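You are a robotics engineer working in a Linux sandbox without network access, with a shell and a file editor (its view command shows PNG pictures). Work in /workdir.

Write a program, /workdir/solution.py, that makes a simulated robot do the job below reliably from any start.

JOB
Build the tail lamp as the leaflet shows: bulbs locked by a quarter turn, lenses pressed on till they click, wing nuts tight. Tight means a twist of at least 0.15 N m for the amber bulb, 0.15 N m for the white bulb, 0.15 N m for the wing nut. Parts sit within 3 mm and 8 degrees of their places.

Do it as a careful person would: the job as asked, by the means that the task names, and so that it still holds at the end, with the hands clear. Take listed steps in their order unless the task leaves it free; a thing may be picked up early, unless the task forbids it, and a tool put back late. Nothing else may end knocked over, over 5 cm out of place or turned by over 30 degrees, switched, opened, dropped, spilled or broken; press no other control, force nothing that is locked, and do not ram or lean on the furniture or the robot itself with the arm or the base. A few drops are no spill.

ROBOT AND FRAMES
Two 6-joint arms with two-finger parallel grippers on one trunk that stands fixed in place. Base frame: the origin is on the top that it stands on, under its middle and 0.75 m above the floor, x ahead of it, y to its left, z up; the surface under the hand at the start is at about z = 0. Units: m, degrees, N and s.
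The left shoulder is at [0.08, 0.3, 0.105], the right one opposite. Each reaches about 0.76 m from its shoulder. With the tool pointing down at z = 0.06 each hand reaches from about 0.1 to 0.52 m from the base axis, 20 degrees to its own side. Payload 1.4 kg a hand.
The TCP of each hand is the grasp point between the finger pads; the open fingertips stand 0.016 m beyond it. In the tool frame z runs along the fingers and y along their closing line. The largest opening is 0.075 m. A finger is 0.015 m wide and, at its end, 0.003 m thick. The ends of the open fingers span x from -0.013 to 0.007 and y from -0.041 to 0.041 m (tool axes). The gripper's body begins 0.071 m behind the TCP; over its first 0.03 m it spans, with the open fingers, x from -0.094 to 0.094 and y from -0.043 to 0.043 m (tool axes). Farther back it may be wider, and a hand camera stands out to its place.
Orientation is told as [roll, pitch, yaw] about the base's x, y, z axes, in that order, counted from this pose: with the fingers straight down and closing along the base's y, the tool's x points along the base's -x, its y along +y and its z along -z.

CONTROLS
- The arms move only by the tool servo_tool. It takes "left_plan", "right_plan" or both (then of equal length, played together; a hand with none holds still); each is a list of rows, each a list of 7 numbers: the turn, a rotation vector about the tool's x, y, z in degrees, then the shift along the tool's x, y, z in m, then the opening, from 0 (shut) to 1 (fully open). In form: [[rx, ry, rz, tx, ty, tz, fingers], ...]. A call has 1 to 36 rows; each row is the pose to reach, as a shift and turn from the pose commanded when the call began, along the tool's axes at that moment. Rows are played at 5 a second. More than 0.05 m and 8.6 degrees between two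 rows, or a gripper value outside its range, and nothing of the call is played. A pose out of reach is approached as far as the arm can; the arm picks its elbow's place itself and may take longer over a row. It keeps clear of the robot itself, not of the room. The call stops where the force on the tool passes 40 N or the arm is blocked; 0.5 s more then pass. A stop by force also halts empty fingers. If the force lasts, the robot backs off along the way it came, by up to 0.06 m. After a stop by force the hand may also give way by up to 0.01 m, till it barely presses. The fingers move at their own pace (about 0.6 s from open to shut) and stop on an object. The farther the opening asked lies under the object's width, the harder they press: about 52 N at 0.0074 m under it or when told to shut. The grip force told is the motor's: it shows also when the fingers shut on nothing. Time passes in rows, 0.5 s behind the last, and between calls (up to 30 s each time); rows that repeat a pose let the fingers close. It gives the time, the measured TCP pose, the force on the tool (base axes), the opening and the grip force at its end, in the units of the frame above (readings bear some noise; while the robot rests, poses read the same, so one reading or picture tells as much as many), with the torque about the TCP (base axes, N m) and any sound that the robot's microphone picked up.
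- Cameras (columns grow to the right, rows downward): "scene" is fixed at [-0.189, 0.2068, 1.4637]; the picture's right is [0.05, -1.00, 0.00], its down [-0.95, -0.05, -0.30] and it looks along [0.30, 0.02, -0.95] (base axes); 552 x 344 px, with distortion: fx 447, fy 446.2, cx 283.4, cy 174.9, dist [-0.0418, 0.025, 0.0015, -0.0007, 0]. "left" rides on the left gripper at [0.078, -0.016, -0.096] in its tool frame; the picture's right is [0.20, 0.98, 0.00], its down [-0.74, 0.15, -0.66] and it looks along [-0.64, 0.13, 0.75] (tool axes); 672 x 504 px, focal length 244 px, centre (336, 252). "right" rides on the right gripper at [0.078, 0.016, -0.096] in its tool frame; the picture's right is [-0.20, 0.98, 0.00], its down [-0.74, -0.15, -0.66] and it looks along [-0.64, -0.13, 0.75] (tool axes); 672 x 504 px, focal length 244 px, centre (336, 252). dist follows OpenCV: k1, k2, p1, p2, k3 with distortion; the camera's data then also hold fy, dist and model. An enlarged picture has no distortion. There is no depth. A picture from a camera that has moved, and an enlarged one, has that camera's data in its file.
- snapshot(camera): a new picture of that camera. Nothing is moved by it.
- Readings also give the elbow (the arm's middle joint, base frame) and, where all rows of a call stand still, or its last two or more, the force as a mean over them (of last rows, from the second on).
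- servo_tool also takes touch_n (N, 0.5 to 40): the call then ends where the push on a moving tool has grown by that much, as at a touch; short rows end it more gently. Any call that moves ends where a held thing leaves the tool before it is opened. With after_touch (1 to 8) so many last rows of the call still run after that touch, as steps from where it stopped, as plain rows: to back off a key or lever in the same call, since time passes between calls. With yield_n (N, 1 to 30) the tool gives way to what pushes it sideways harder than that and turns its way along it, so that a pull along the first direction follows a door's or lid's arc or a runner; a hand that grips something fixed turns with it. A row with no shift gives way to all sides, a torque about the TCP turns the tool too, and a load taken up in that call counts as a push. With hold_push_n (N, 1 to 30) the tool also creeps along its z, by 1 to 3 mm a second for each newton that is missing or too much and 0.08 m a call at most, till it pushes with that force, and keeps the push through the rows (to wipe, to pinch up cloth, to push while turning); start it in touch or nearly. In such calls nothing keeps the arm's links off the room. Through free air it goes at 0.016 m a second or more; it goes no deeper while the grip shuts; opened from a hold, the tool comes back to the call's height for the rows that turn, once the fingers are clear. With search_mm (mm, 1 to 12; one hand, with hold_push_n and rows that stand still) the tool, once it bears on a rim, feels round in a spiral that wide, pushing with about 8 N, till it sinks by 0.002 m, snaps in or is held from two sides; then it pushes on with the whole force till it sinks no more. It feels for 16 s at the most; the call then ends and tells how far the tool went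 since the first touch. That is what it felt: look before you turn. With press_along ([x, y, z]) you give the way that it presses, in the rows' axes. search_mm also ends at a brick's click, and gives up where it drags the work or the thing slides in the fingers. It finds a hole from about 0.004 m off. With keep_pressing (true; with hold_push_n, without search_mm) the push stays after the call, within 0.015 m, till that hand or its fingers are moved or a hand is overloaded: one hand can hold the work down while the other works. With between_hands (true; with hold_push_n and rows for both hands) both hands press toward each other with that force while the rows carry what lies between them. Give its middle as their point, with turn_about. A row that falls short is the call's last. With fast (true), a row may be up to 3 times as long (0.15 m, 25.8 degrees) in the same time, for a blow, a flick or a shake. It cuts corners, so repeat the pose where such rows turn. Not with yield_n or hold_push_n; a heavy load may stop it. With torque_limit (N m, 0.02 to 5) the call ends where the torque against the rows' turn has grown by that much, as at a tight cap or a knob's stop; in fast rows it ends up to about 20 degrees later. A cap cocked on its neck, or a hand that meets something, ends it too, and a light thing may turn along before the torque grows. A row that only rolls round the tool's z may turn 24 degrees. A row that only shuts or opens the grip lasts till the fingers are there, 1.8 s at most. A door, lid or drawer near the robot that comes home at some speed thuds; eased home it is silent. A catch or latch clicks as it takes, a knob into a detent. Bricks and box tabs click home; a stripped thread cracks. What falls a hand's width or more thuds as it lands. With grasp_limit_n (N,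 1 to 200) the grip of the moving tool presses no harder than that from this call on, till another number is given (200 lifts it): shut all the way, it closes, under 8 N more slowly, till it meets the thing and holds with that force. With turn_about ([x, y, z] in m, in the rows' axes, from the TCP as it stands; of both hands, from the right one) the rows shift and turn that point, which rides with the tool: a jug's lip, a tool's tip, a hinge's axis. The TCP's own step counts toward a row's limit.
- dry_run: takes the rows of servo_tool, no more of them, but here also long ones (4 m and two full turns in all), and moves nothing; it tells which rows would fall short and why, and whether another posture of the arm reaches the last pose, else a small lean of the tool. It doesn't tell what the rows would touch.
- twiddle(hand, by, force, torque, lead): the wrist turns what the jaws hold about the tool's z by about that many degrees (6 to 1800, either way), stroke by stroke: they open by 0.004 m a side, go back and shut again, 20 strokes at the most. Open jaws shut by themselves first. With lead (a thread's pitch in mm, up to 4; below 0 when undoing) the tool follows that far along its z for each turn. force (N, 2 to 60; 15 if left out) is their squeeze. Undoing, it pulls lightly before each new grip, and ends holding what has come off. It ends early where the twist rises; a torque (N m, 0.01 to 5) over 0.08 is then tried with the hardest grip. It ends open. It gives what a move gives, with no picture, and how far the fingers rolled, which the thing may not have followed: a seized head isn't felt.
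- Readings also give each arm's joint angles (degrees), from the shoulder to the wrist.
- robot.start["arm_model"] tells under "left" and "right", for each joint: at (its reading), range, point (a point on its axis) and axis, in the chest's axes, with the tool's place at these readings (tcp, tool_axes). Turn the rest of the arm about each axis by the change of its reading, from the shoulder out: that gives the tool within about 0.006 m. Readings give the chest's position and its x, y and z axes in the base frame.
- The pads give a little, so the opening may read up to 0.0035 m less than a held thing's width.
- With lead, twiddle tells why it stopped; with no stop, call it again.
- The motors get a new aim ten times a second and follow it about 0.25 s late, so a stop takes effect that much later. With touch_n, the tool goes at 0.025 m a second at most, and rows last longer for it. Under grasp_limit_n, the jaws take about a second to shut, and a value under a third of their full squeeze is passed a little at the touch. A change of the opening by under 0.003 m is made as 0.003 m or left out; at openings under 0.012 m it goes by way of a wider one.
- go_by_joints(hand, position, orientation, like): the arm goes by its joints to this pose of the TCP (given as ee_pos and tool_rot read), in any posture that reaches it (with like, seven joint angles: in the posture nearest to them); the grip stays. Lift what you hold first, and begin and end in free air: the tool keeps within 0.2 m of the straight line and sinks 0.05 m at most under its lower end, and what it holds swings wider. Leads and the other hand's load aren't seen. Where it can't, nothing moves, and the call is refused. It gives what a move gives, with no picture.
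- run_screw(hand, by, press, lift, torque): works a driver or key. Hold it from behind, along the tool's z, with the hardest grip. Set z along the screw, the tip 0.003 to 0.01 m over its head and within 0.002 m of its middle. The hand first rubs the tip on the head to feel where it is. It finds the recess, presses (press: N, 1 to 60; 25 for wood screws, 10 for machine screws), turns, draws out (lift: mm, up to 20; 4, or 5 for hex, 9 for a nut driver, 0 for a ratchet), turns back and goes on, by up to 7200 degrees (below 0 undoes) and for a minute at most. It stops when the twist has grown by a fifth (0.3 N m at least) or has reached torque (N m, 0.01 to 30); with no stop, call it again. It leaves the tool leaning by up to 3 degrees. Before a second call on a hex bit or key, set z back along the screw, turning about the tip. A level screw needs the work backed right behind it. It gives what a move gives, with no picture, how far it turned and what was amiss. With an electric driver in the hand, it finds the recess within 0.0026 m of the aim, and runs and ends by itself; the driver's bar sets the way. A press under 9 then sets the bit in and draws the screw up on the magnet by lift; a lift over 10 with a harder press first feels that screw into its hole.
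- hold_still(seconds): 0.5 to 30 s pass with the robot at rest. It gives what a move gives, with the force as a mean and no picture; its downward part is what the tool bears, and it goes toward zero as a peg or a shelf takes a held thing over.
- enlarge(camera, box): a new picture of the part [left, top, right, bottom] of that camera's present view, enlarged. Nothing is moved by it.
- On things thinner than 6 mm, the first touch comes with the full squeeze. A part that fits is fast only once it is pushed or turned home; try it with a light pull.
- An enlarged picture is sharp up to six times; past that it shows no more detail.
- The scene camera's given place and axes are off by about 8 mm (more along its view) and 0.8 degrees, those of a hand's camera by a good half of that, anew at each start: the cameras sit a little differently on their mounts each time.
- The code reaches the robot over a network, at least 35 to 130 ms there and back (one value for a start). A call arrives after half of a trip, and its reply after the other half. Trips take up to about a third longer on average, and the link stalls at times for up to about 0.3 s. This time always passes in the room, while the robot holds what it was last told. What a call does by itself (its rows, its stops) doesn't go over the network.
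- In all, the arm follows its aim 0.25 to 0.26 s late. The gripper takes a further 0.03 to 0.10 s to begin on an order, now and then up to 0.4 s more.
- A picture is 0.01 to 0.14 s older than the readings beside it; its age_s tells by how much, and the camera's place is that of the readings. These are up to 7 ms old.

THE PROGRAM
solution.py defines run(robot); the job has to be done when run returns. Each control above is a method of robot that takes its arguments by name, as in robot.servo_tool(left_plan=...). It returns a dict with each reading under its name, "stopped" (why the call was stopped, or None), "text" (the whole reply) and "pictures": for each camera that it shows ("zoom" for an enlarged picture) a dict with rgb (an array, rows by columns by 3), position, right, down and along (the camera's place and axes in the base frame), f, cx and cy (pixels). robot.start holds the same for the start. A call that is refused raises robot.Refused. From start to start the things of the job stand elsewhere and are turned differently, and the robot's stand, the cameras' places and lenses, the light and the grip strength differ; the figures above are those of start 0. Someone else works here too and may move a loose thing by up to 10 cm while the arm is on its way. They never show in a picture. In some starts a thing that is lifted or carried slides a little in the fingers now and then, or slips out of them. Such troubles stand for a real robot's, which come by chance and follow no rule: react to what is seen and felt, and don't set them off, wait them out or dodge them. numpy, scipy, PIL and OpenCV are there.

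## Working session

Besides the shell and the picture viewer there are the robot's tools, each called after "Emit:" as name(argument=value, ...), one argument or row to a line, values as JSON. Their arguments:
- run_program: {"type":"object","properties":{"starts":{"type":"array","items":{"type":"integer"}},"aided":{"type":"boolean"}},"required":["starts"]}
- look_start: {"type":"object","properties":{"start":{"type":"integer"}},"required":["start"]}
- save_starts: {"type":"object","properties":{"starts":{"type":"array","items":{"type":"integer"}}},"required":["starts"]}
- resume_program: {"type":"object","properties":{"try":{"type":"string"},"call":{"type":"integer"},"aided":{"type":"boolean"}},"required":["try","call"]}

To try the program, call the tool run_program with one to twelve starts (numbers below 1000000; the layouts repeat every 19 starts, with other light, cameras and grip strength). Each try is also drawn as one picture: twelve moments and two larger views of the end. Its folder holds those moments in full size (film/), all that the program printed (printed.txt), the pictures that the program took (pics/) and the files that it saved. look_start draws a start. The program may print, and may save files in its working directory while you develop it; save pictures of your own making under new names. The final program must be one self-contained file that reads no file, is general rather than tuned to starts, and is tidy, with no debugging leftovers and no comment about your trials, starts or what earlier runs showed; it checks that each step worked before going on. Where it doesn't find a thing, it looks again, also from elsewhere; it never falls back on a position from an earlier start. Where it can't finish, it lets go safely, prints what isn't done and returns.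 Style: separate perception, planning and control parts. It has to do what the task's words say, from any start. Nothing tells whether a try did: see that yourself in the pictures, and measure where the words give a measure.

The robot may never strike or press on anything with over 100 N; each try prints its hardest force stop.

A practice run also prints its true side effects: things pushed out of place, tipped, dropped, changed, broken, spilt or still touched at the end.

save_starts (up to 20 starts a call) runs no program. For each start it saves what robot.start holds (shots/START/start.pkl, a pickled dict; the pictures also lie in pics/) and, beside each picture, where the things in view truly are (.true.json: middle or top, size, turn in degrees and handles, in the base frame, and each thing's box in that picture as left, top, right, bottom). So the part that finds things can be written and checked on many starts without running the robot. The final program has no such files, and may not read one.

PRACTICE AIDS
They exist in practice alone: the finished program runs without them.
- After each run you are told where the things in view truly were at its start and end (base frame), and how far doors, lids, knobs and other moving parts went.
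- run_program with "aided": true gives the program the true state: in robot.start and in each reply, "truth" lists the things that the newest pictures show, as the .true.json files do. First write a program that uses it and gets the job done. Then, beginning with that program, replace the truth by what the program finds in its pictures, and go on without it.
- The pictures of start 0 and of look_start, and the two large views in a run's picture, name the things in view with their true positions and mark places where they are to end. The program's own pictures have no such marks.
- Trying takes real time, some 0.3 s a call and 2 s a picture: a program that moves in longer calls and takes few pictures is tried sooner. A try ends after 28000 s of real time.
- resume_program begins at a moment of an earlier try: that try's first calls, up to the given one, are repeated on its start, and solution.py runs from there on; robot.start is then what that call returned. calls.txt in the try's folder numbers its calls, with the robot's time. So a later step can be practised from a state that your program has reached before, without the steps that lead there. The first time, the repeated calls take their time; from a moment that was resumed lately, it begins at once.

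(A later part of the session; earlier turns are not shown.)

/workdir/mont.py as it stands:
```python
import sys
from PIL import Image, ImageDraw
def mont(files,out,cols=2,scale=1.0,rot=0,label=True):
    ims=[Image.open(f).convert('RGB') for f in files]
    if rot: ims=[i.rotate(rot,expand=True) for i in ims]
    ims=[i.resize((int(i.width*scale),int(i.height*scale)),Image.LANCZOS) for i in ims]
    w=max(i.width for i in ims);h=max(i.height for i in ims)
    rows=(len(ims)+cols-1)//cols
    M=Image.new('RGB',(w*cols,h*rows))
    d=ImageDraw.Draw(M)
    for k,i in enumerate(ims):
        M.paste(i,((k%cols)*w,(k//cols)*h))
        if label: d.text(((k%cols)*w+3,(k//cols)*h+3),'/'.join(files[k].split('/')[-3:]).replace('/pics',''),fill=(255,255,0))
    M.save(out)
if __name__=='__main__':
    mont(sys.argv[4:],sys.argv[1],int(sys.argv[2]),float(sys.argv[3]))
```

View /workdir/tmp/a.png

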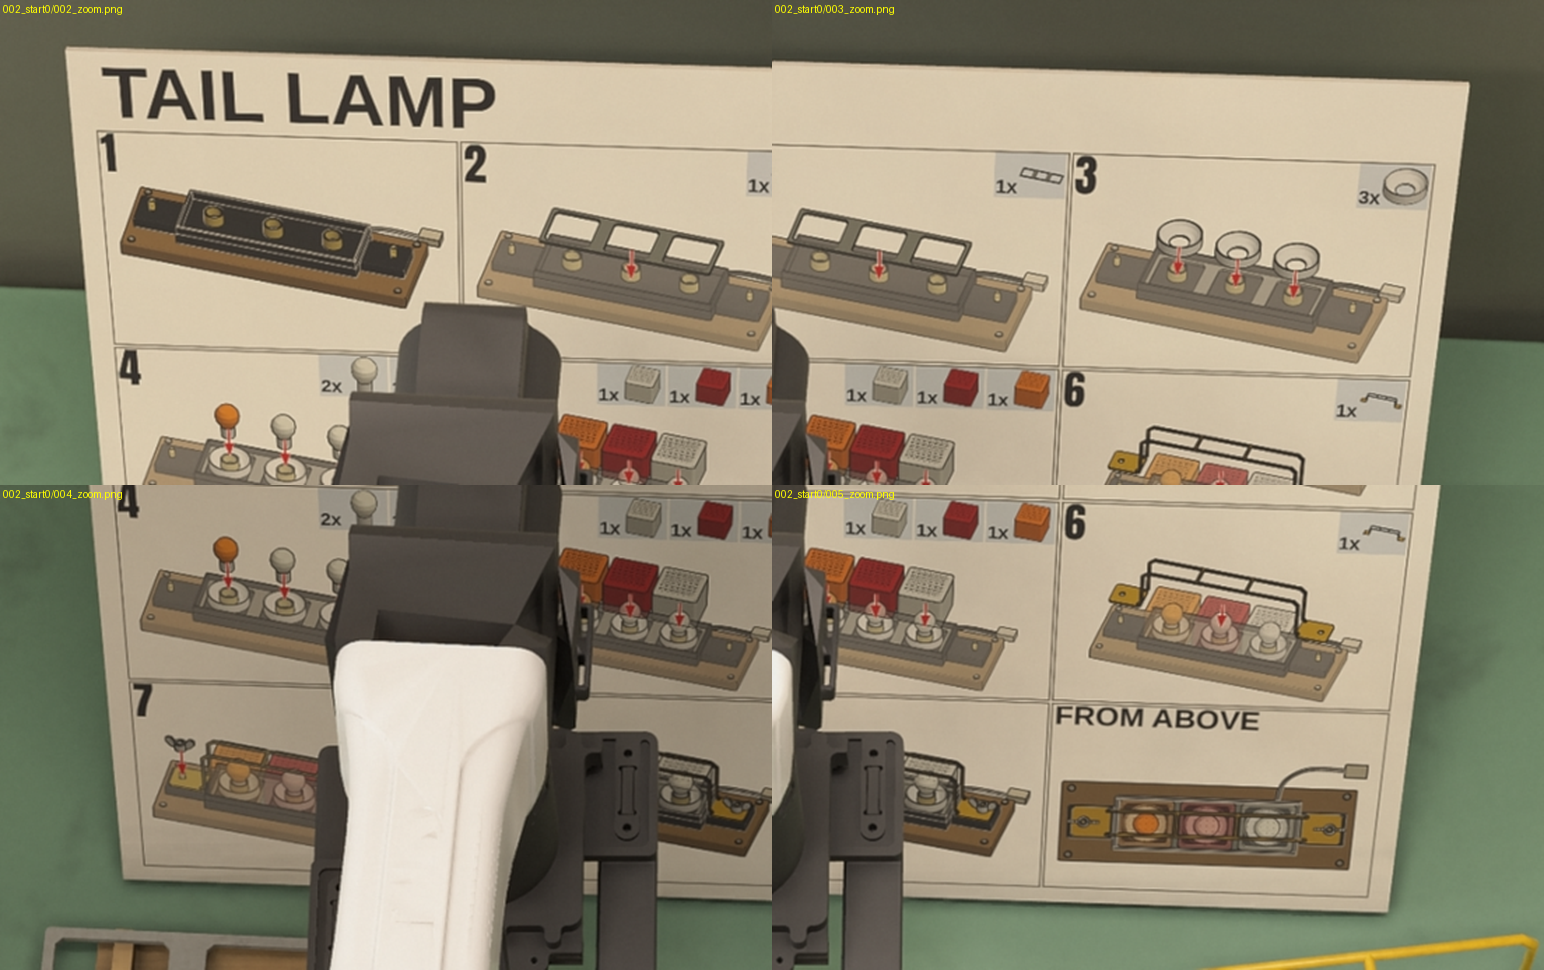

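View /workdir/tmp/b.png

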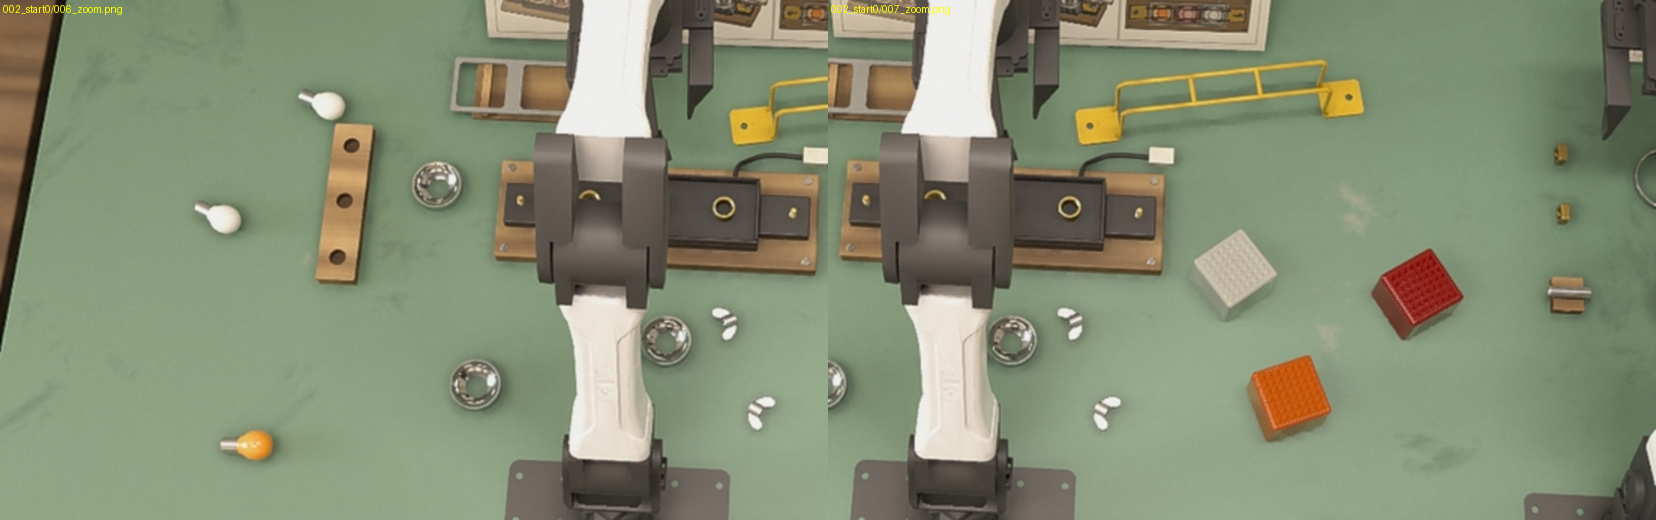

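View /workdir/tmp/c.png

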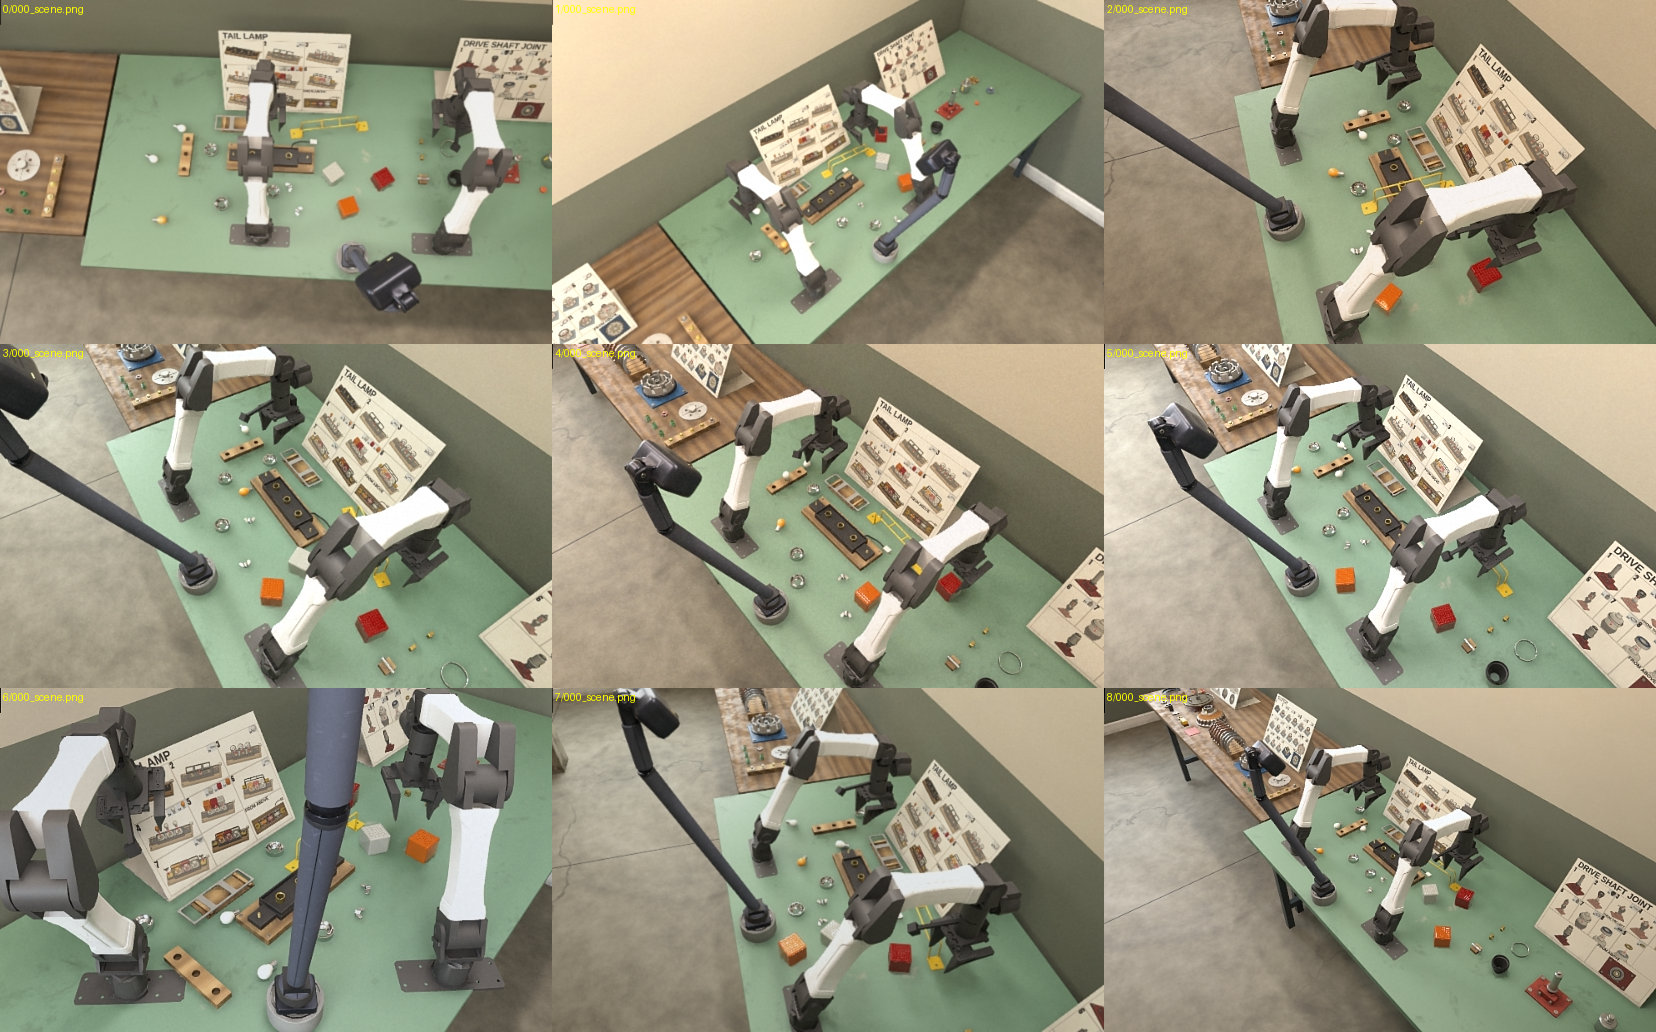

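View /workdir/tmp/d.png

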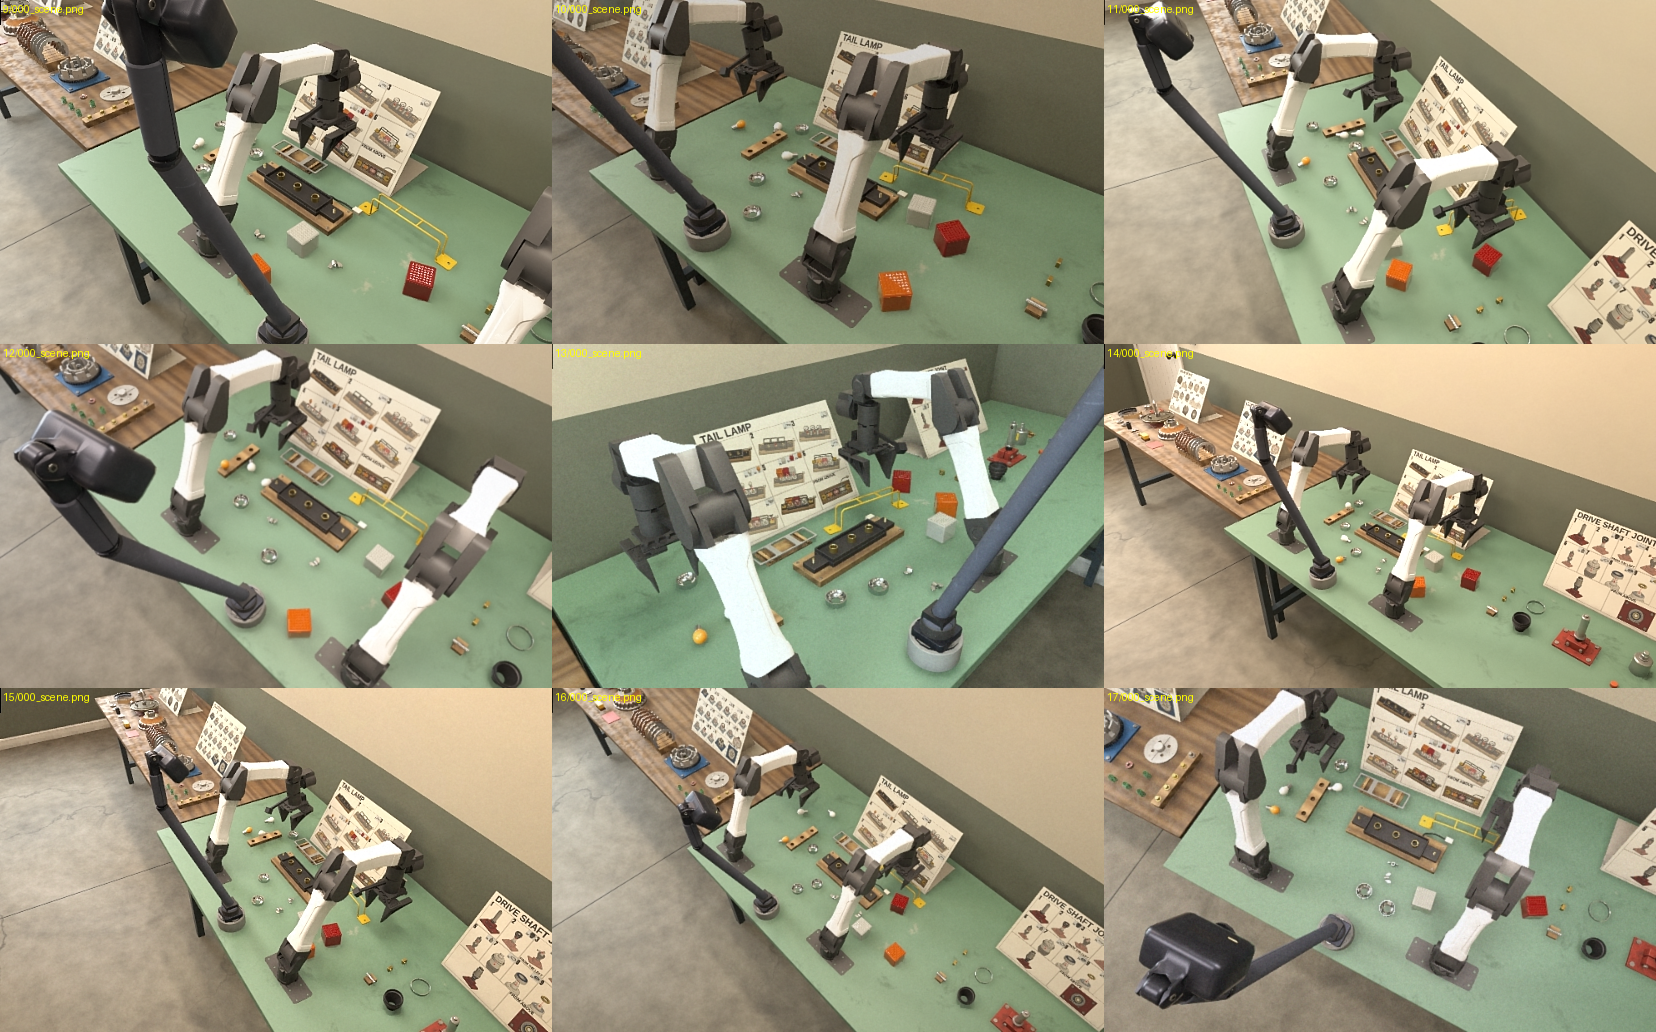

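```bash
cd /workdir; cat shots/1/pics/000_scene.true.json | head -c 1500; echo; python3 - <<'E'
import json,pickle,glob
for s in range(18):
    d=pickle.load(open(f'shots/{s}/start.pkl','rb'))
    th={}
    L=[]
    for c in ['scene','left','right']:
        t=json.load(open(f'shots/{s}/pics/000_{c}.true.json'))
        if isinstance(t,dict): t=t.get('things',t)
        for o in t:
            th[(o['name'],tuple(o['centre']))]=o
    p=d['pictures']['scene']
    print(s,d['left_ee_pos'],d['right_ee_pos'],d['chest position'],'cam',p['position'],p['f'],p['rgb'].shape, d['pictures']['left']['f'],d['pictures']['left']['rgb'].shape,d['left_width'])
    for k,o in sorted(th.items()):
        if any(n in k[0] for n in ['lens','bulb','nut','guard','reflec']): print('    ',k[0],o['centre'],o['yaw'],o['tilt'],o['size'] if s<2 else '')
E
```

```text
{"time_s": 0.0, "things": [{"name": "lens seal", "centre": [0.455, 0.095, 0.014], "size": [0.18, 0.056, 0.003], "yaw": -90.0, "tilt": 0, "foot_top_z": [0.012, 0.015], "box": [227, 179, 260, 210]}, {"name": "reflector", "centre": [0.107, -0.056, 0.007], "size": [0.046, 0.046, 0.014], "yaw": -63.0, "tilt": 0, "foot_top_z": [0.0, 0.014], "box": [318, 220, 329, 231]}, {"name": "reflector", "centre": [0.322, 0.381, 0.007], "size": [0.046, 0.046, 0.014], "yaw": -118.0, "tilt": 0, "foot_top_z": [0.0, 0.014], "box": [197, 250, 210, 262]}, {"name": "reflector", "centre": [0.207, 0.032, 0.007], "size": [0.046, 0.046, 0.014], "yaw": 110.0, "tilt": 0, "foot_top_z": [0.0, 0.014], "box": [284, 217, 296, 228]}, {"name": "wire guard", "centre": [0.421, -0.21, 0.032], "size": [0.276, 0.036, 0.064], "yaw": -101.0, "tilt": 0, "foot_top_z": [0.0, 0.064], "box": [269, 144, 324, 178]}, {"name": "amber bulb", "centre": [0.274, 0.275, 0.027], "size": [0.026,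 0.026, 0.046], "yaw": -90.0, "tilt": 0, "foot_top_z": [0.004, 0.05], "box": [229, 241, 236, 248]}, {"name": "white bulb", "centre": [0.221, 0.199, 0.011], "size": [0.026, 0.026, 0.046], "yaw": -161.0, "tilt": 80, "foot_top_z": [-0.009, 0.03], "box": [255, 241, 263, 247]}, {"name": "white bulb", "centre": [0.494, 0.259, 0.011], "size": [0.026, 0.026, 0.046], "yaw": 89.0, "tilt": 80, "foot_top_z": [-0.009, 0.03], "box": [199, 208, 208, 214]}, {"name": "amber lens", "centre": [0.162, -0.299, 0.026], "size": [0.056, 0.056, 0.052], "yaw": 66.0, "tilt
0 [0.3967, 0.2932, 0.1126] [0.3989, -0.2936, 0.1211] [-0.0002, -0.0002, 0.105] cam [-0.189   0.2068  1.4637] 447.0 (344, 552, 3) 244.1 (504, 672, 3) 0.075
     amber bulb [0.094, 0.636, 0.011] 148.0 80 [0.026, 0.026, 0.046]
     amber lens [0.164, 0.014, 0.026] 111.0 0 [0.056, 0.056, 0.052]
     lens seal [0.455, 0.395, 0.014] -90.0 0 [0.18, 0.056, 0.003]
     red lens [0.268, -0.103, 0.026] -57.0 0 [0.056, 0.056, 0.052]
     reflector [0.16, 0.436, 0.007] 134.0 0 [0.046, 0.046, 0.014]
     reflector [0.21, 0.266, 0.007] 179.0 0 [0.046, 0.046, 0.014]
     reflector [0.351, 0.49, 0.007] -100.0 0 [0.046, 0.046, 0.014]
     white bulb [0.311, 0.694, 0.011] 123.0 80 [0.026, 0.026, 0.046]
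     white bulb [0.43, 0.61, 0.011] 125.0 80 [0.026, 0.026, 0.046]
     white lens [0.278, 0.065, 0.026] -52.0 0 [0.056, 0.056, 0.052]
     wing nut [0.149, 0.177, 0.007] -26.0 90 [0.032, 0.013, 0.018]
     wing nut [0.231, 0.211, 0.007] -154.0 90 [0.032, 0.013, 0.018]
     wire guard [0.451, 0.079, 0.032] -80.0 0 [0.276, 0.036, 0.064]
1 [0.3989, 0.2934, 0.1131] [0.398, -0.2941, 0.1213] [-0.0001, 0.0002, 0.105] cam [-0.4979  0.7049  1.5445] 447.0 (344, 552, 3) 244.1 (504, 672, 3) 0.0751
     amber bulb [0.274, 0.275, 0.027] -90.0 0 [0.026, 0.026, 0.046]
     amber lens [0.162, -0.299, 0.026] 66.0 0 [0.056, 0.056, 0.052]
     lens seal [0.455, 0.095, 0.014] -90.0 0 [0.18, 0.056, 0.003]
     red lens [0.433, -0.43, 0.026] 43.0 0 [0.056, 0.056, 0.052]
     reflector [0.107, -0.056, 0.007] -63.0 0 [0.046, 0.046, 0.014]
     reflector [0.207, 0.032, 0.007] 110.0 0 [0.046, 0.046, 0.014]
     reflector [0.322, 0.381, 0.007] -118.0 0 [0.046, 0.046, 0.014]
     white bulb [0.221, 0.199, 0.011] -161.0 80 [0.026, 0.026, 0.046]
     white bulb [0.494, 0.259, 0.011] 89.0 80 [0.026, 0.026, 0.046]
     white lens [0.314, -0.313, 0.026] 123.0 0 [0.056, 0.056, 0.052]
     wing nut [0.067, -0.141, 0.007] -7.0 90 [0.032, 0.013, 0.018]
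     wing nut [0.219, -0.086, 0.007] -176.0 90 [0.032, 0.013, 0.018]
     wire guard [0.421, -0.21, 0.032] -101.0 0 [0.276, 0.036, 0.064]
2 [0.3985, 0.2931, 0.1135] [0.3985, -0.2932, 0.1217] [0.0, -0.0001, 0.1049] cam [ 0.0945 -0.5123  0.8474] 350.0 (344, 552, 3) 244.1 (504, 672, 3) 0.0749
     amber bulb [0.174, 0.108, 0.011] -84.0 80 
     amber lens [0.177, -0.285, 0.026] 30.0 0 
     lens seal [0.455, 0.095, 0.014] -90.0 0 
     red lens [0.414, -0.324, 0.026] 3.0 0 
     reflector [0.219, 0.032, 0.007] -160.0 0 
     reflector [0.382, 0.165, 0.007] 124.0 0 
     reflector [0.472, 0.294, 0.007] -152.0 0 
     white bulb [0.295, 0.225, 0.011] 157.0 80 
     white bulb [0.336, 0.311, 0.011] 62.0 80 
     white lens [0.301, -0.213, 0.026] 164.0 0 
     wing nut [0.153, -0.144, 0.007] 166.0 90 
     wing nut [0.203, -0.115, 0.007] -90.0 90 
     wire guard [0.344, -0.043, 0.032] 176.0 0 
3 [0.3976, 0.2942, 0.1127] [0.3994, -0.2937, 0.121] [0.0001, 0.0, 0.105] cam [-0.0381 -0.4992  0.907 ] 367.0 (344, 552, 3) 244.1 (504, 672, 3) 0.0749
     amber bulb [0.252, 0.2, 0.011] -54.0 80 
     amber lens [0.144, -0.147, 0.026] 53.0 0 
     lens seal [0.455, 0.195, 0.014] -90.0 0 
     red lens [0.304, -0.352, 0.026] -9.0 0 
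     reflector [0.129, 0.121, 0.007] 43.0 0 
     reflector [0.219, 0.283, 0.007] -137.0 0 
     reflector [0.386, 0.279, 0.007] 99.0 0 
     white bulb [0.387, 0.466, 0.011] 152.0 80 
     white bulb [0.549, 0.4, 0.011] 8.0 80 
     white lens [0.255, -0.115, 0.026] -152.0 0 
     wing nut [0.126, -0.029, 0.007] 169.0 90 
     wing nut [0.209, 0.096, 0.007] 154.0 90 
     wire guard [0.451, -0.15, 0.032] -106.0 0 
4 [0.3976, 0.293, 0.113] [0.398, -0.293, 0.121] [0.0, 0.0002, 0.1051] cam [-0.2372 -0.5598  1.1927] 447.0 (344, 552, 3) 244.1 (504, 672, 3) 0.0749
     amber bulb [0.193, 0.227, 0.011] 152.0 80 
     amber lens [0.231, -0.156, 0.026] 92.0 0 
     lens seal [0.455, 0.195, 0.014] -90.0 0 
     red lens [0.44, -0.288, 0.026] -5.0 0 
     reflector [0.111, 0.023, 0.007] 127.0 0 
     reflector [0.169, 0.102, 0.007] 70.0 0 
     reflector [0.376, 0.28, 0.007] 146.0 0 
     white bulb [0.33, 0.375, 0.027] -90.0 0 
     white bulb [0.441, 0.396, 0.011] 93.0 80 
     white lens [0.342, -0.177, 0.026] -115.0 0 
     wing nut [0.153, -0.153, 0.007] -46.0 90 
     wing nut [0.226, -0.054, 0.007] -28.0 90 
     wire guard [0.445, -0.063, 0.032] -96.0 0 
5 [0.398, 0.2927, 0.1141] [0.3987, -0.2932, 0.1224] [0.0001, -0.0, 0.1048] cam [-0.1714 -0.7215  1.1823] 447.0 (344, 552, 3) 244.1 (504, 672, 3) 0.0749
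     amber bulb [0.201, 0.439, 0.011] 83.0 80 
     amber lens [0.106, -0.08, 0.026] 150.0 0 
     lens seal [0.454, 0.209, 0.014] -91.0 0 
     red lens [0.267, -0.345, 0.026] -17.0 0 
     reflector [0.165, 0.123, 0.007] 87.0 0 
     reflector [0.242, 0.158, 0.007] 99.0 0 
     reflector [0.321, 0.507, 0.007] 5.0 0 
     white bulb [0.331, 0.327, 0.011] -69.0 80 
     white bulb [0.412, 0.445, 0.011] -20.0 80 
     white lens [0.335, -0.126, 0.026] -98.0 0 
     wing nut [0.184, 0.039, 0.007] -133.0 90 
     wing nut [0.238, 0.017, 0.007] 139.0 90 
     wire guard [0.499, -0.256, 0.032] -96.0 0 
6 [0.3096, 0.2932, 0.1813] [0.3987, -0.2939, 0.1348] [-0.0, -0.0, 0.105] cam [-0.4117  0.0429  0.7281] 447.0 (344, 552, 3) 244.1 (504, 672, 3) 0.0751
     amber lens [0.414, -0.343, 0.026] 131.0 0 
     lens seal [0.279, 0.154, 0.014] -44.0 0 
     red lens [0.653, -0.192, 0.026] 149.0 0 
     reflector [0.171, -0.069, 0.007] 170.0 0 
     reflector [0.205, 0.304, 0.007] 47.0 0 
     reflector [0.437, 0.021, 0.007] 30.0 0 
     white bulb [0.081, 0.046, 0.011] -99.0 80 
     white bulb [0.218, 0.122, 0.011] 6.0 80 
     white lens [0.445, -0.23, 0.026] -165.0 0 
     wing nut [0.219, -0.154, 0.007] -22.0 90 
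     wing nut [0.291, -0.182, 0.007] -167.0 90 
     wire guard [0.457, -0.113, 0.032] 133.0 0 
7 [0.3979, 0.2932, 0.1124] [0.3982, -0.294, 0.1212] [-0.0, -0.0001, 0.1051] cam [-0.0181 -0.8116  1.0038] 447.0 (344, 552, 3) 244.1 (504, 672, 3) 0.0749
     amber bulb [0.182, 0.231, 0.011] 108.0 80 
     amber lens [0.075, -0.112, 0.026] 111.0 0 
     lens seal [0.455, 0.195, 0.014] -90.0 0 
     red lens [0.339, -0.215, 0.026] -20.0 0 
     reflector [0.116, 0.034, 0.007] 160.0 0 
     reflector [0.231, 0.116, 0.007] -135.0 0 
     reflector [0.447, 0.422, 0.007] 177.0 0 
     white bulb [0.189, 0.436, 0.011] -171.0 80 
     white bulb [0.329, 0.272, 0.011] -81.0 80 
     white lens [0.193, -0.099, 0.026] -58.0 0 
     wing nut [0.178, -0.028, 0.007] 22.0 90 
     wing nut [0.198, 0.045, 0.007] 175.0 90 
     wire guard [0.445, -0.126, 0.032] -96.0 0 
8 [0.3973, 0.2939, 0.1118] [0.3975, -0.2937, 0.121] [-0.0001, 0.0001, 0.1051] cam [-0.5476 -1.0622  1.2868] 447.0 (344, 552, 3) 244.1 (504, 672, 3) 0.0751
     amber bulb [0.125, 0.237, 0.011] 166.0 80 
     amber lens [0.213, -0.44, 0.026] 136.0 0 
     lens seal [0.455, 0.095, 0.014] -90.0 0 
     red lens [0.407, -0.361, 0.026] -158.0 0 
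     reflector [0.214, 0.102, 0.007] -19.0 0 
     reflector [0.216, -0.015, 0.007] 85.0 0 
     reflector [0.436, 0.363, 0.007] 153.0 0 
     white bulb [0.288, 0.33, 0.011] 77.0 80 
     white bulb [0.37, 0.239, 0.011] 92.0 80 
     white lens [0.319, -0.26, 0.026] -32.0 0 
     wing nut [0.157, -0.087, 0.007] -161.0 90 
     wire guard [0.43, -0.166, 0.032] -86.0 0 
9 [0.398, 0.2931, 0.1204] [0.3979, -0.2943, 0.1129] [-0.0001, 0.0001, 0.1049] cam [-0.3191 -0.325   0.8088] 447.0 (344, 552, 3) 244.1 (504, 672, 3) 0.075
     amber lens [0.066, 0.157, 0.026] -98.0 0 
     lens seal [0.455, 0.395, 0.014] -90.0 0 
     red lens [0.306, -0.107, 0.026] -66.0 0 
     reflector [0.217, 0.545, 0.007] 52.0 0 
     reflector [0.376, 0.495, 0.007] -3.0 0 
     reflector [0.399, 0.69, 0.007] 41.0 0 
     white bulb [0.28, 0.656, 0.011] 135.0 80 
     white bulb [0.417, 0.558, 0.011] 177.0 80 
     white lens [0.216, 0.152, 0.026] -3.0 0 
     wing nut [0.163, 0.248, 0.007] 84.0 90 
     wing nut [0.223, 0.058, 0.007] -34.0 90 
     wire guard [0.423, 0.004, 0.032] 86.0 0 
10 [0.3977, 0.2939, 0.1126] [0.3988, -0.2933, 0.1216] [-0.0, 0.0001, 0.1051] cam [-0.2878 -0.6533  0.6714] 407.2 (344, 552, 3) 244.1 (504, 672, 3) 0.075
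     amber bulb [0.348, 0.321, 0.011] 102.0 80 
     amber lens [0.13, -0.421, 0.026] -135.0 0 
     lens seal [0.455, -0.005, 0.014] -90.0 0 
     red lens [0.324, -0.44, 0.026] -126.0 0 
     reflector [0.11, -0.025, 0.007] 73.0 0 
     reflector [0.205, 0.067, 0.007] -129.0 0 
     reflector [0.462, 0.148, 0.007] 5.0 0 
     white bulb [0.334, 0.073, 0.011] -90.0 80 
     white bulb [0.413, 0.21, 0.011] -93.0 80 
     white lens [0.357, -0.344, 0.026] -74.0 0 
     wing nut [0.231, -0.058, 0.007] 161.0 90 
     wire guard [0.457, -0.313, 0.032] 99.0 0 
11 [0.3986, 0.2931, 0.1134] [0.3993, -0.2947, 0.1214] [-0.0001, 0.0002, 0.1052] cam [-0.0926 -0.833   1.0321] 447.0 (344, 552, 3) 244.1 (504, 672, 3) 0.075
     amber bulb [0.138, 0.261, 0.011] 140.0 80 
     amber lens [0.22, -0.274, 0.026] -137.0 0 
     lens seal [0.455, 0.195, 0.014] -90.0 0 
     red lens [0.454, -0.337, 0.026] 20.0 0 
     reflector [0.187, 0.14, 0.007] 63.0 0 
     reflector [0.229, 0.433, 0.007] 13.0 0 
     reflector [0.326, 0.26, 0.007] 97.0 0 
     white bulb [0.307, 0.337, 0.011] -162.0 80 
     white bulb [0.36, 0.32, 0.011] -103.0 81 
     white lens [0.245, -0.175, 0.026] -14.0 0 
     wing nut [0.201, 0.002, 0.007] -16.0 90 
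     wing nut [0.218, -0.055, 0.007] -157.0 90 
     wire guard [0.531, -0.208, 0.032] 168.0 0 
12 [0.3978, 0.2931, 0.1077] [0.399, -0.2937, 0.1205] [-0.0, 0.0001, 0.105] cam [-0.179  -0.2961  0.9189] 378.4 (344, 552, 3) 244.1 (504, 672, 3) 0.0749
     amber bulb [0.274, 0.375, 0.027] -90.0 0 
     amber lens [0.057, -0.126, 0.026] -135.0 0 
     lens seal [0.455, 0.195, 0.014] -90.0 0 
     red lens [0.272, -0.268, 0.026] -14.0 0 
     reflector [0.145, 0.06, 0.007] -150.0 0 
     reflector [0.221, 0.251, 0.007] 155.0 0 
     reflector [0.387, 0.481, 0.007] 69.0 0 
     white bulb [0.329, 0.242, 0.011] -41.0 80 
     white bulb [0.341, 0.328, 0.011] 106.0 80 
     white lens [0.327, -0.17, 0.026] -91.0 0 
     wing nut [0.217, -0.044, 0.007] 168.0 90 
     wing nut [0.236, 0.136, 0.007] 109.0 90 
     wire guard [0.471, -0.115, 0.032] -89.0 0 
13 [0.3985, 0.2931, 0.1163] [0.3984, -0.293, 0.1212] [-0.0001, 0.0001, 0.1048] cam [-0.287   0.5424  0.6513] 447.0 (344, 552, 3) 244.1 (504, 672, 3) 0.0749
     amber bulb [0.338, 0.297, 0.011] 37.0 80 
     amber lens [0.275, -0.445, 0.026] -48.0 0 
     lens seal [0.455, -0.005, 0.014] -90.0 0 
     red lens [0.454, -0.471, 0.026] -54.0 0 
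     reflector [0.19, -0.06, 0.007] -78.0 0 
     reflector [0.227, 0.035, 0.007] -147.0 0 
     reflector [0.505, 0.234, 0.007] 65.0 0 
     white bulb [0.336, 0.214, 0.011] 165.0 80 
     white bulb [0.438, 0.142, 0.011] -56.0 81 
     white lens [0.217, -0.338, 0.026] 89.0 0 
     wing nut [0.101, -0.152, 0.007] -105.0 90 
     wing nut [0.179, -0.155, 0.007] 115.0 90 
     wire guard [0.412, -0.271, 0.032] -101.0 0 
14 [0.398, 0.2933, 0.1127] [0.3989, -0.2931, 0.1216] [-0.0001, -0.0, 0.1049] cam [-0.7542 -1.0112  1.0961] 447.0 (344, 552, 3) 244.1 (504, 672, 3) 0.0751
     amber bulb [0.122, 0.036, 0.011] -65.0 80 
     amber lens [0.186, -0.291, 0.026] -136.0 0 
     lens seal [0.455, 0.095, 0.014] -90.0 0 
     red lens [0.35, -0.409, 0.026] -77.0 0 
     reflector [0.194, 0.026, 0.007] -50.0 0 
     reflector [0.289, 0.192, 0.007] 96.0 0 
     reflector [0.46, 0.285, 0.007] -150.0 0 
     white bulb [0.225, 0.117, 0.011] -138.0 80 
     white bulb [0.386, 0.275, 0.027] -90.0 0 
     white lens [0.342, -0.247, 0.026] 85.0 0 
     wing nut [0.233, -0.088, 0.007] 167.0 90 
     wire guard [0.436, -0.162, 0.032] -81.0 0 
15 [0.3981, 0.2923, 0.121] [0.3986, -0.2946, 0.1211] [-0.0, 0.0, 0.105] cam [-0.3698 -1.0441  1.2048] 447.0 (344, 552, 3) 244.1 (504, 672, 3) 0.0751
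     amber bulb [0.286, 0.46, 0.011] 123.0 80 
     amber lens [0.155, -0.246, 0.026] 81.0 0 
     lens seal [0.455, 0.195, 0.014] -90.0 0 
     red lens [0.266, -0.242, 0.026] 73.0 0 
     reflector [0.128, 0.043, 0.007] -119.0 0 
     reflector [0.208, 0.145, 0.007] -7.0 0 
     reflector [0.452, 0.335, 0.007] -126.0 0 
     white bulb [0.342, 0.406, 0.011] 46.0 80 
     white bulb [0.412, 0.483, 0.011] 104.0 80 
     white lens [0.227, -0.145, 0.026] -103.0 0 
     wing nut [0.175, -0.037, 0.007] 24.0 90 
     wing nut [0.239, -0.014, 0.007] 33.0 90 
     wire guard [0.432, -0.105, 0.032] -94.0 0 
16 [0.3971, 0.2929, 0.1121] [0.3985, -0.2938, 0.121] [-0.0, -0.0, 0.105] cam [-0.404  -0.832   1.5491] 447.0 (344, 552, 3) 244.1 (504, 672, 3) 0.075
     amber bulb [0.262, 0.221, 0.011] 96.0 80 
     amber lens [0.217, -0.477, 0.026] -94.0 0 
     lens seal [0.455, -0.005, 0.014] -90.0 0 
     red lens [0.387, -0.345, 0.026] -69.0 0 
     reflector [0.146, -0.012, 0.007] 31.0 0 
     reflector [0.219, -0.048, 0.007] -99.0 0 
     reflector [0.326, 0.099, 0.007] -63.0 0 
     white bulb [0.431, 0.292, 0.011] 30.0 80 
     white bulb [0.522, 0.195, 0.011] 18.0 80 
     white lens [0.202, -0.322, 0.026] 1.0 0 
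     wing nut [0.231, -0.14, 0.007] 124.0 90 
     wing nut [0.245, -0.265, 0.007] 178.0 90 
     wire guard [0.464, -0.269, 0.032] -91.0 0 
17 [0.3978, 0.2929, 0.1127] [0.3978, -0.2933, 0.1213] [-0.0, -0.0002, 0.1049] cam [-0.0437 -0.1999  1.0803] 374.4 (344, 552, 3) 244.1 (504, 672, 3) 0.0749
     amber bulb [0.243, 0.372, 0.011] 152.0 80 
     amber lens [0.305, -0.319, 0.026] -134.0 0 
     lens seal [0.455, 0.095, 0.014] -90.0 0 
     red lens [0.317, -0.466, 0.026] -62.0 0 
     reflector [0.127, -0.094, 0.007] -162.0 0 
     reflector [0.141, -0.012, 0.007] 15.0 0 
     reflector [0.479, 0.256, 0.007] -113.0 0 
     white bulb [0.322, 0.373, 0.011] 46.0 80 
     white bulb [0.398, 0.233, 0.011] -179.0 80 
     white lens [0.194, -0.177, 0.026] -82.0 0 
     wing nut [0.209, -0.054, 0.007] 27.0 90 
     wing nut [0.254, -0.049, 0.009] -77.0 0 
     wire guard [0.435, -0.196, 0.032] -86.0 0 
```

View /workdir/runs/002_start0/film.png

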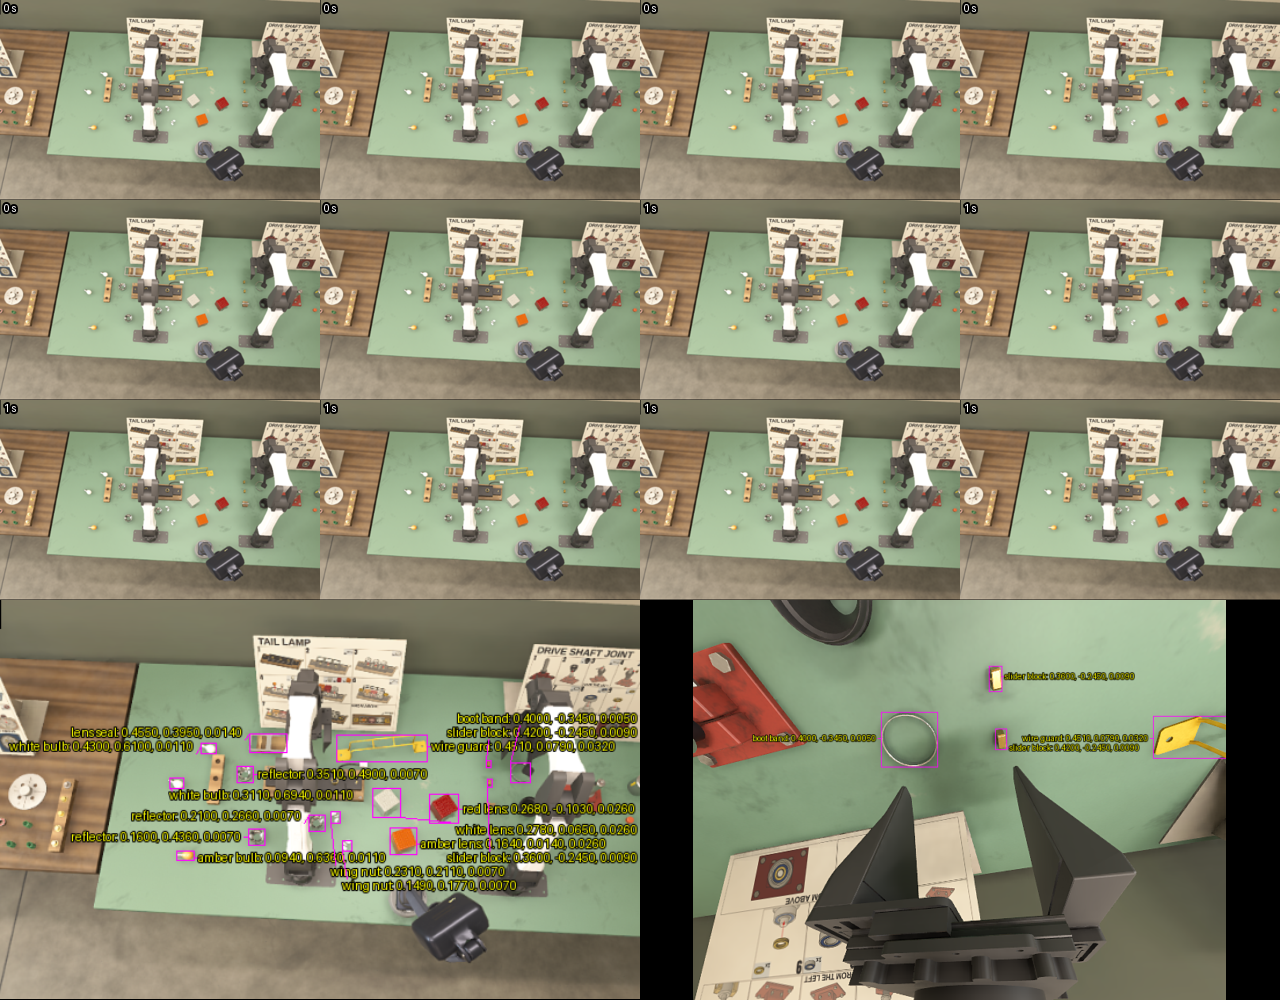

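```bash
cd /workdir
python3 - <<'E'
import json,pickle,numpy as np,cv2
from scipy.spatial.transform import Rotation as Rot
from scipy.optimize import least_squares
def proj(p,X):
    R=np.array([p['right'],p['down'],p['along']]);c=(X-np.array(p['position']))@R.T
    x=c[...,0]/c[...,2];y=c[...,1]/c[...,2]
    if 'dist' in p:
        k1,k2,p1,p2,k3=p['dist'];r2=x*x+y*y;k=1+k1*r2+k2*r2*r2
        x,y=x*k+2*p1*x*y+p2*(r2+2*x*x),y*k+p1*(r2+2*y*y)+2*p2*x*y
    return np.stack([p['f']*x+p['cx'],p.get('fy',p['f'])*y+p['cy']],-1)
ims=[]
for s in range(18):
    d=pickle.load(open(f'shots/{s}/start.pkl','rb'))
    if s<3: print({k:(v if k!='rgb' else 0) for k,v in d['pictures']['scene'].items()})
    for c in ['left','right']:
        p=d['pictures'][c]
        t=json.load(open(f'shots/{s}/pics/000_{c}.true.json'))['things']
        out=[]
        for o in t:
            if any(n in o['name'] for n in ['bulb','nut','reflec','slider']):
                b=o['box'];uv=proj(p,np.array(o['centre']))
                out.append((np.round(uv).astype(int).tolist(),np.round([(b[0]+b[2])/2-uv[0],(b[1]+b[3])/2-uv[1]]).tolist()))
        print(s,c,out)
E
python3 mont.py tmp/c.png 4 0.6 shots/{1,2,4,6,9,12,13,17}/pics/000_left.png shots/{1,2,4,6,9,12,13,17}/pics/000_right.png
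```

```text
{'position': array([-0.189 ,  0.2068,  1.4637]), 'right': array([ 0.0523, -0.9986,  0.    ]), 'down': array([-0.9527, -0.0499, -0.2998]), 'along': array([ 0.2994,  0.0157, -0.954 ]), 'f': 447.0, 'cx': 283.4, 'cy': 174.9, 'fy': 446.2, 'dist': array([-0.0418,  0.025 ,  0.0015, -0.0007,  0.    ]), 'model': 'radial', 'age_s': 0.06, 'rgb': 0}Traceback (most recent call last):
  File "<stdin>", line 21, in <module>
KeyError: 'box'
```

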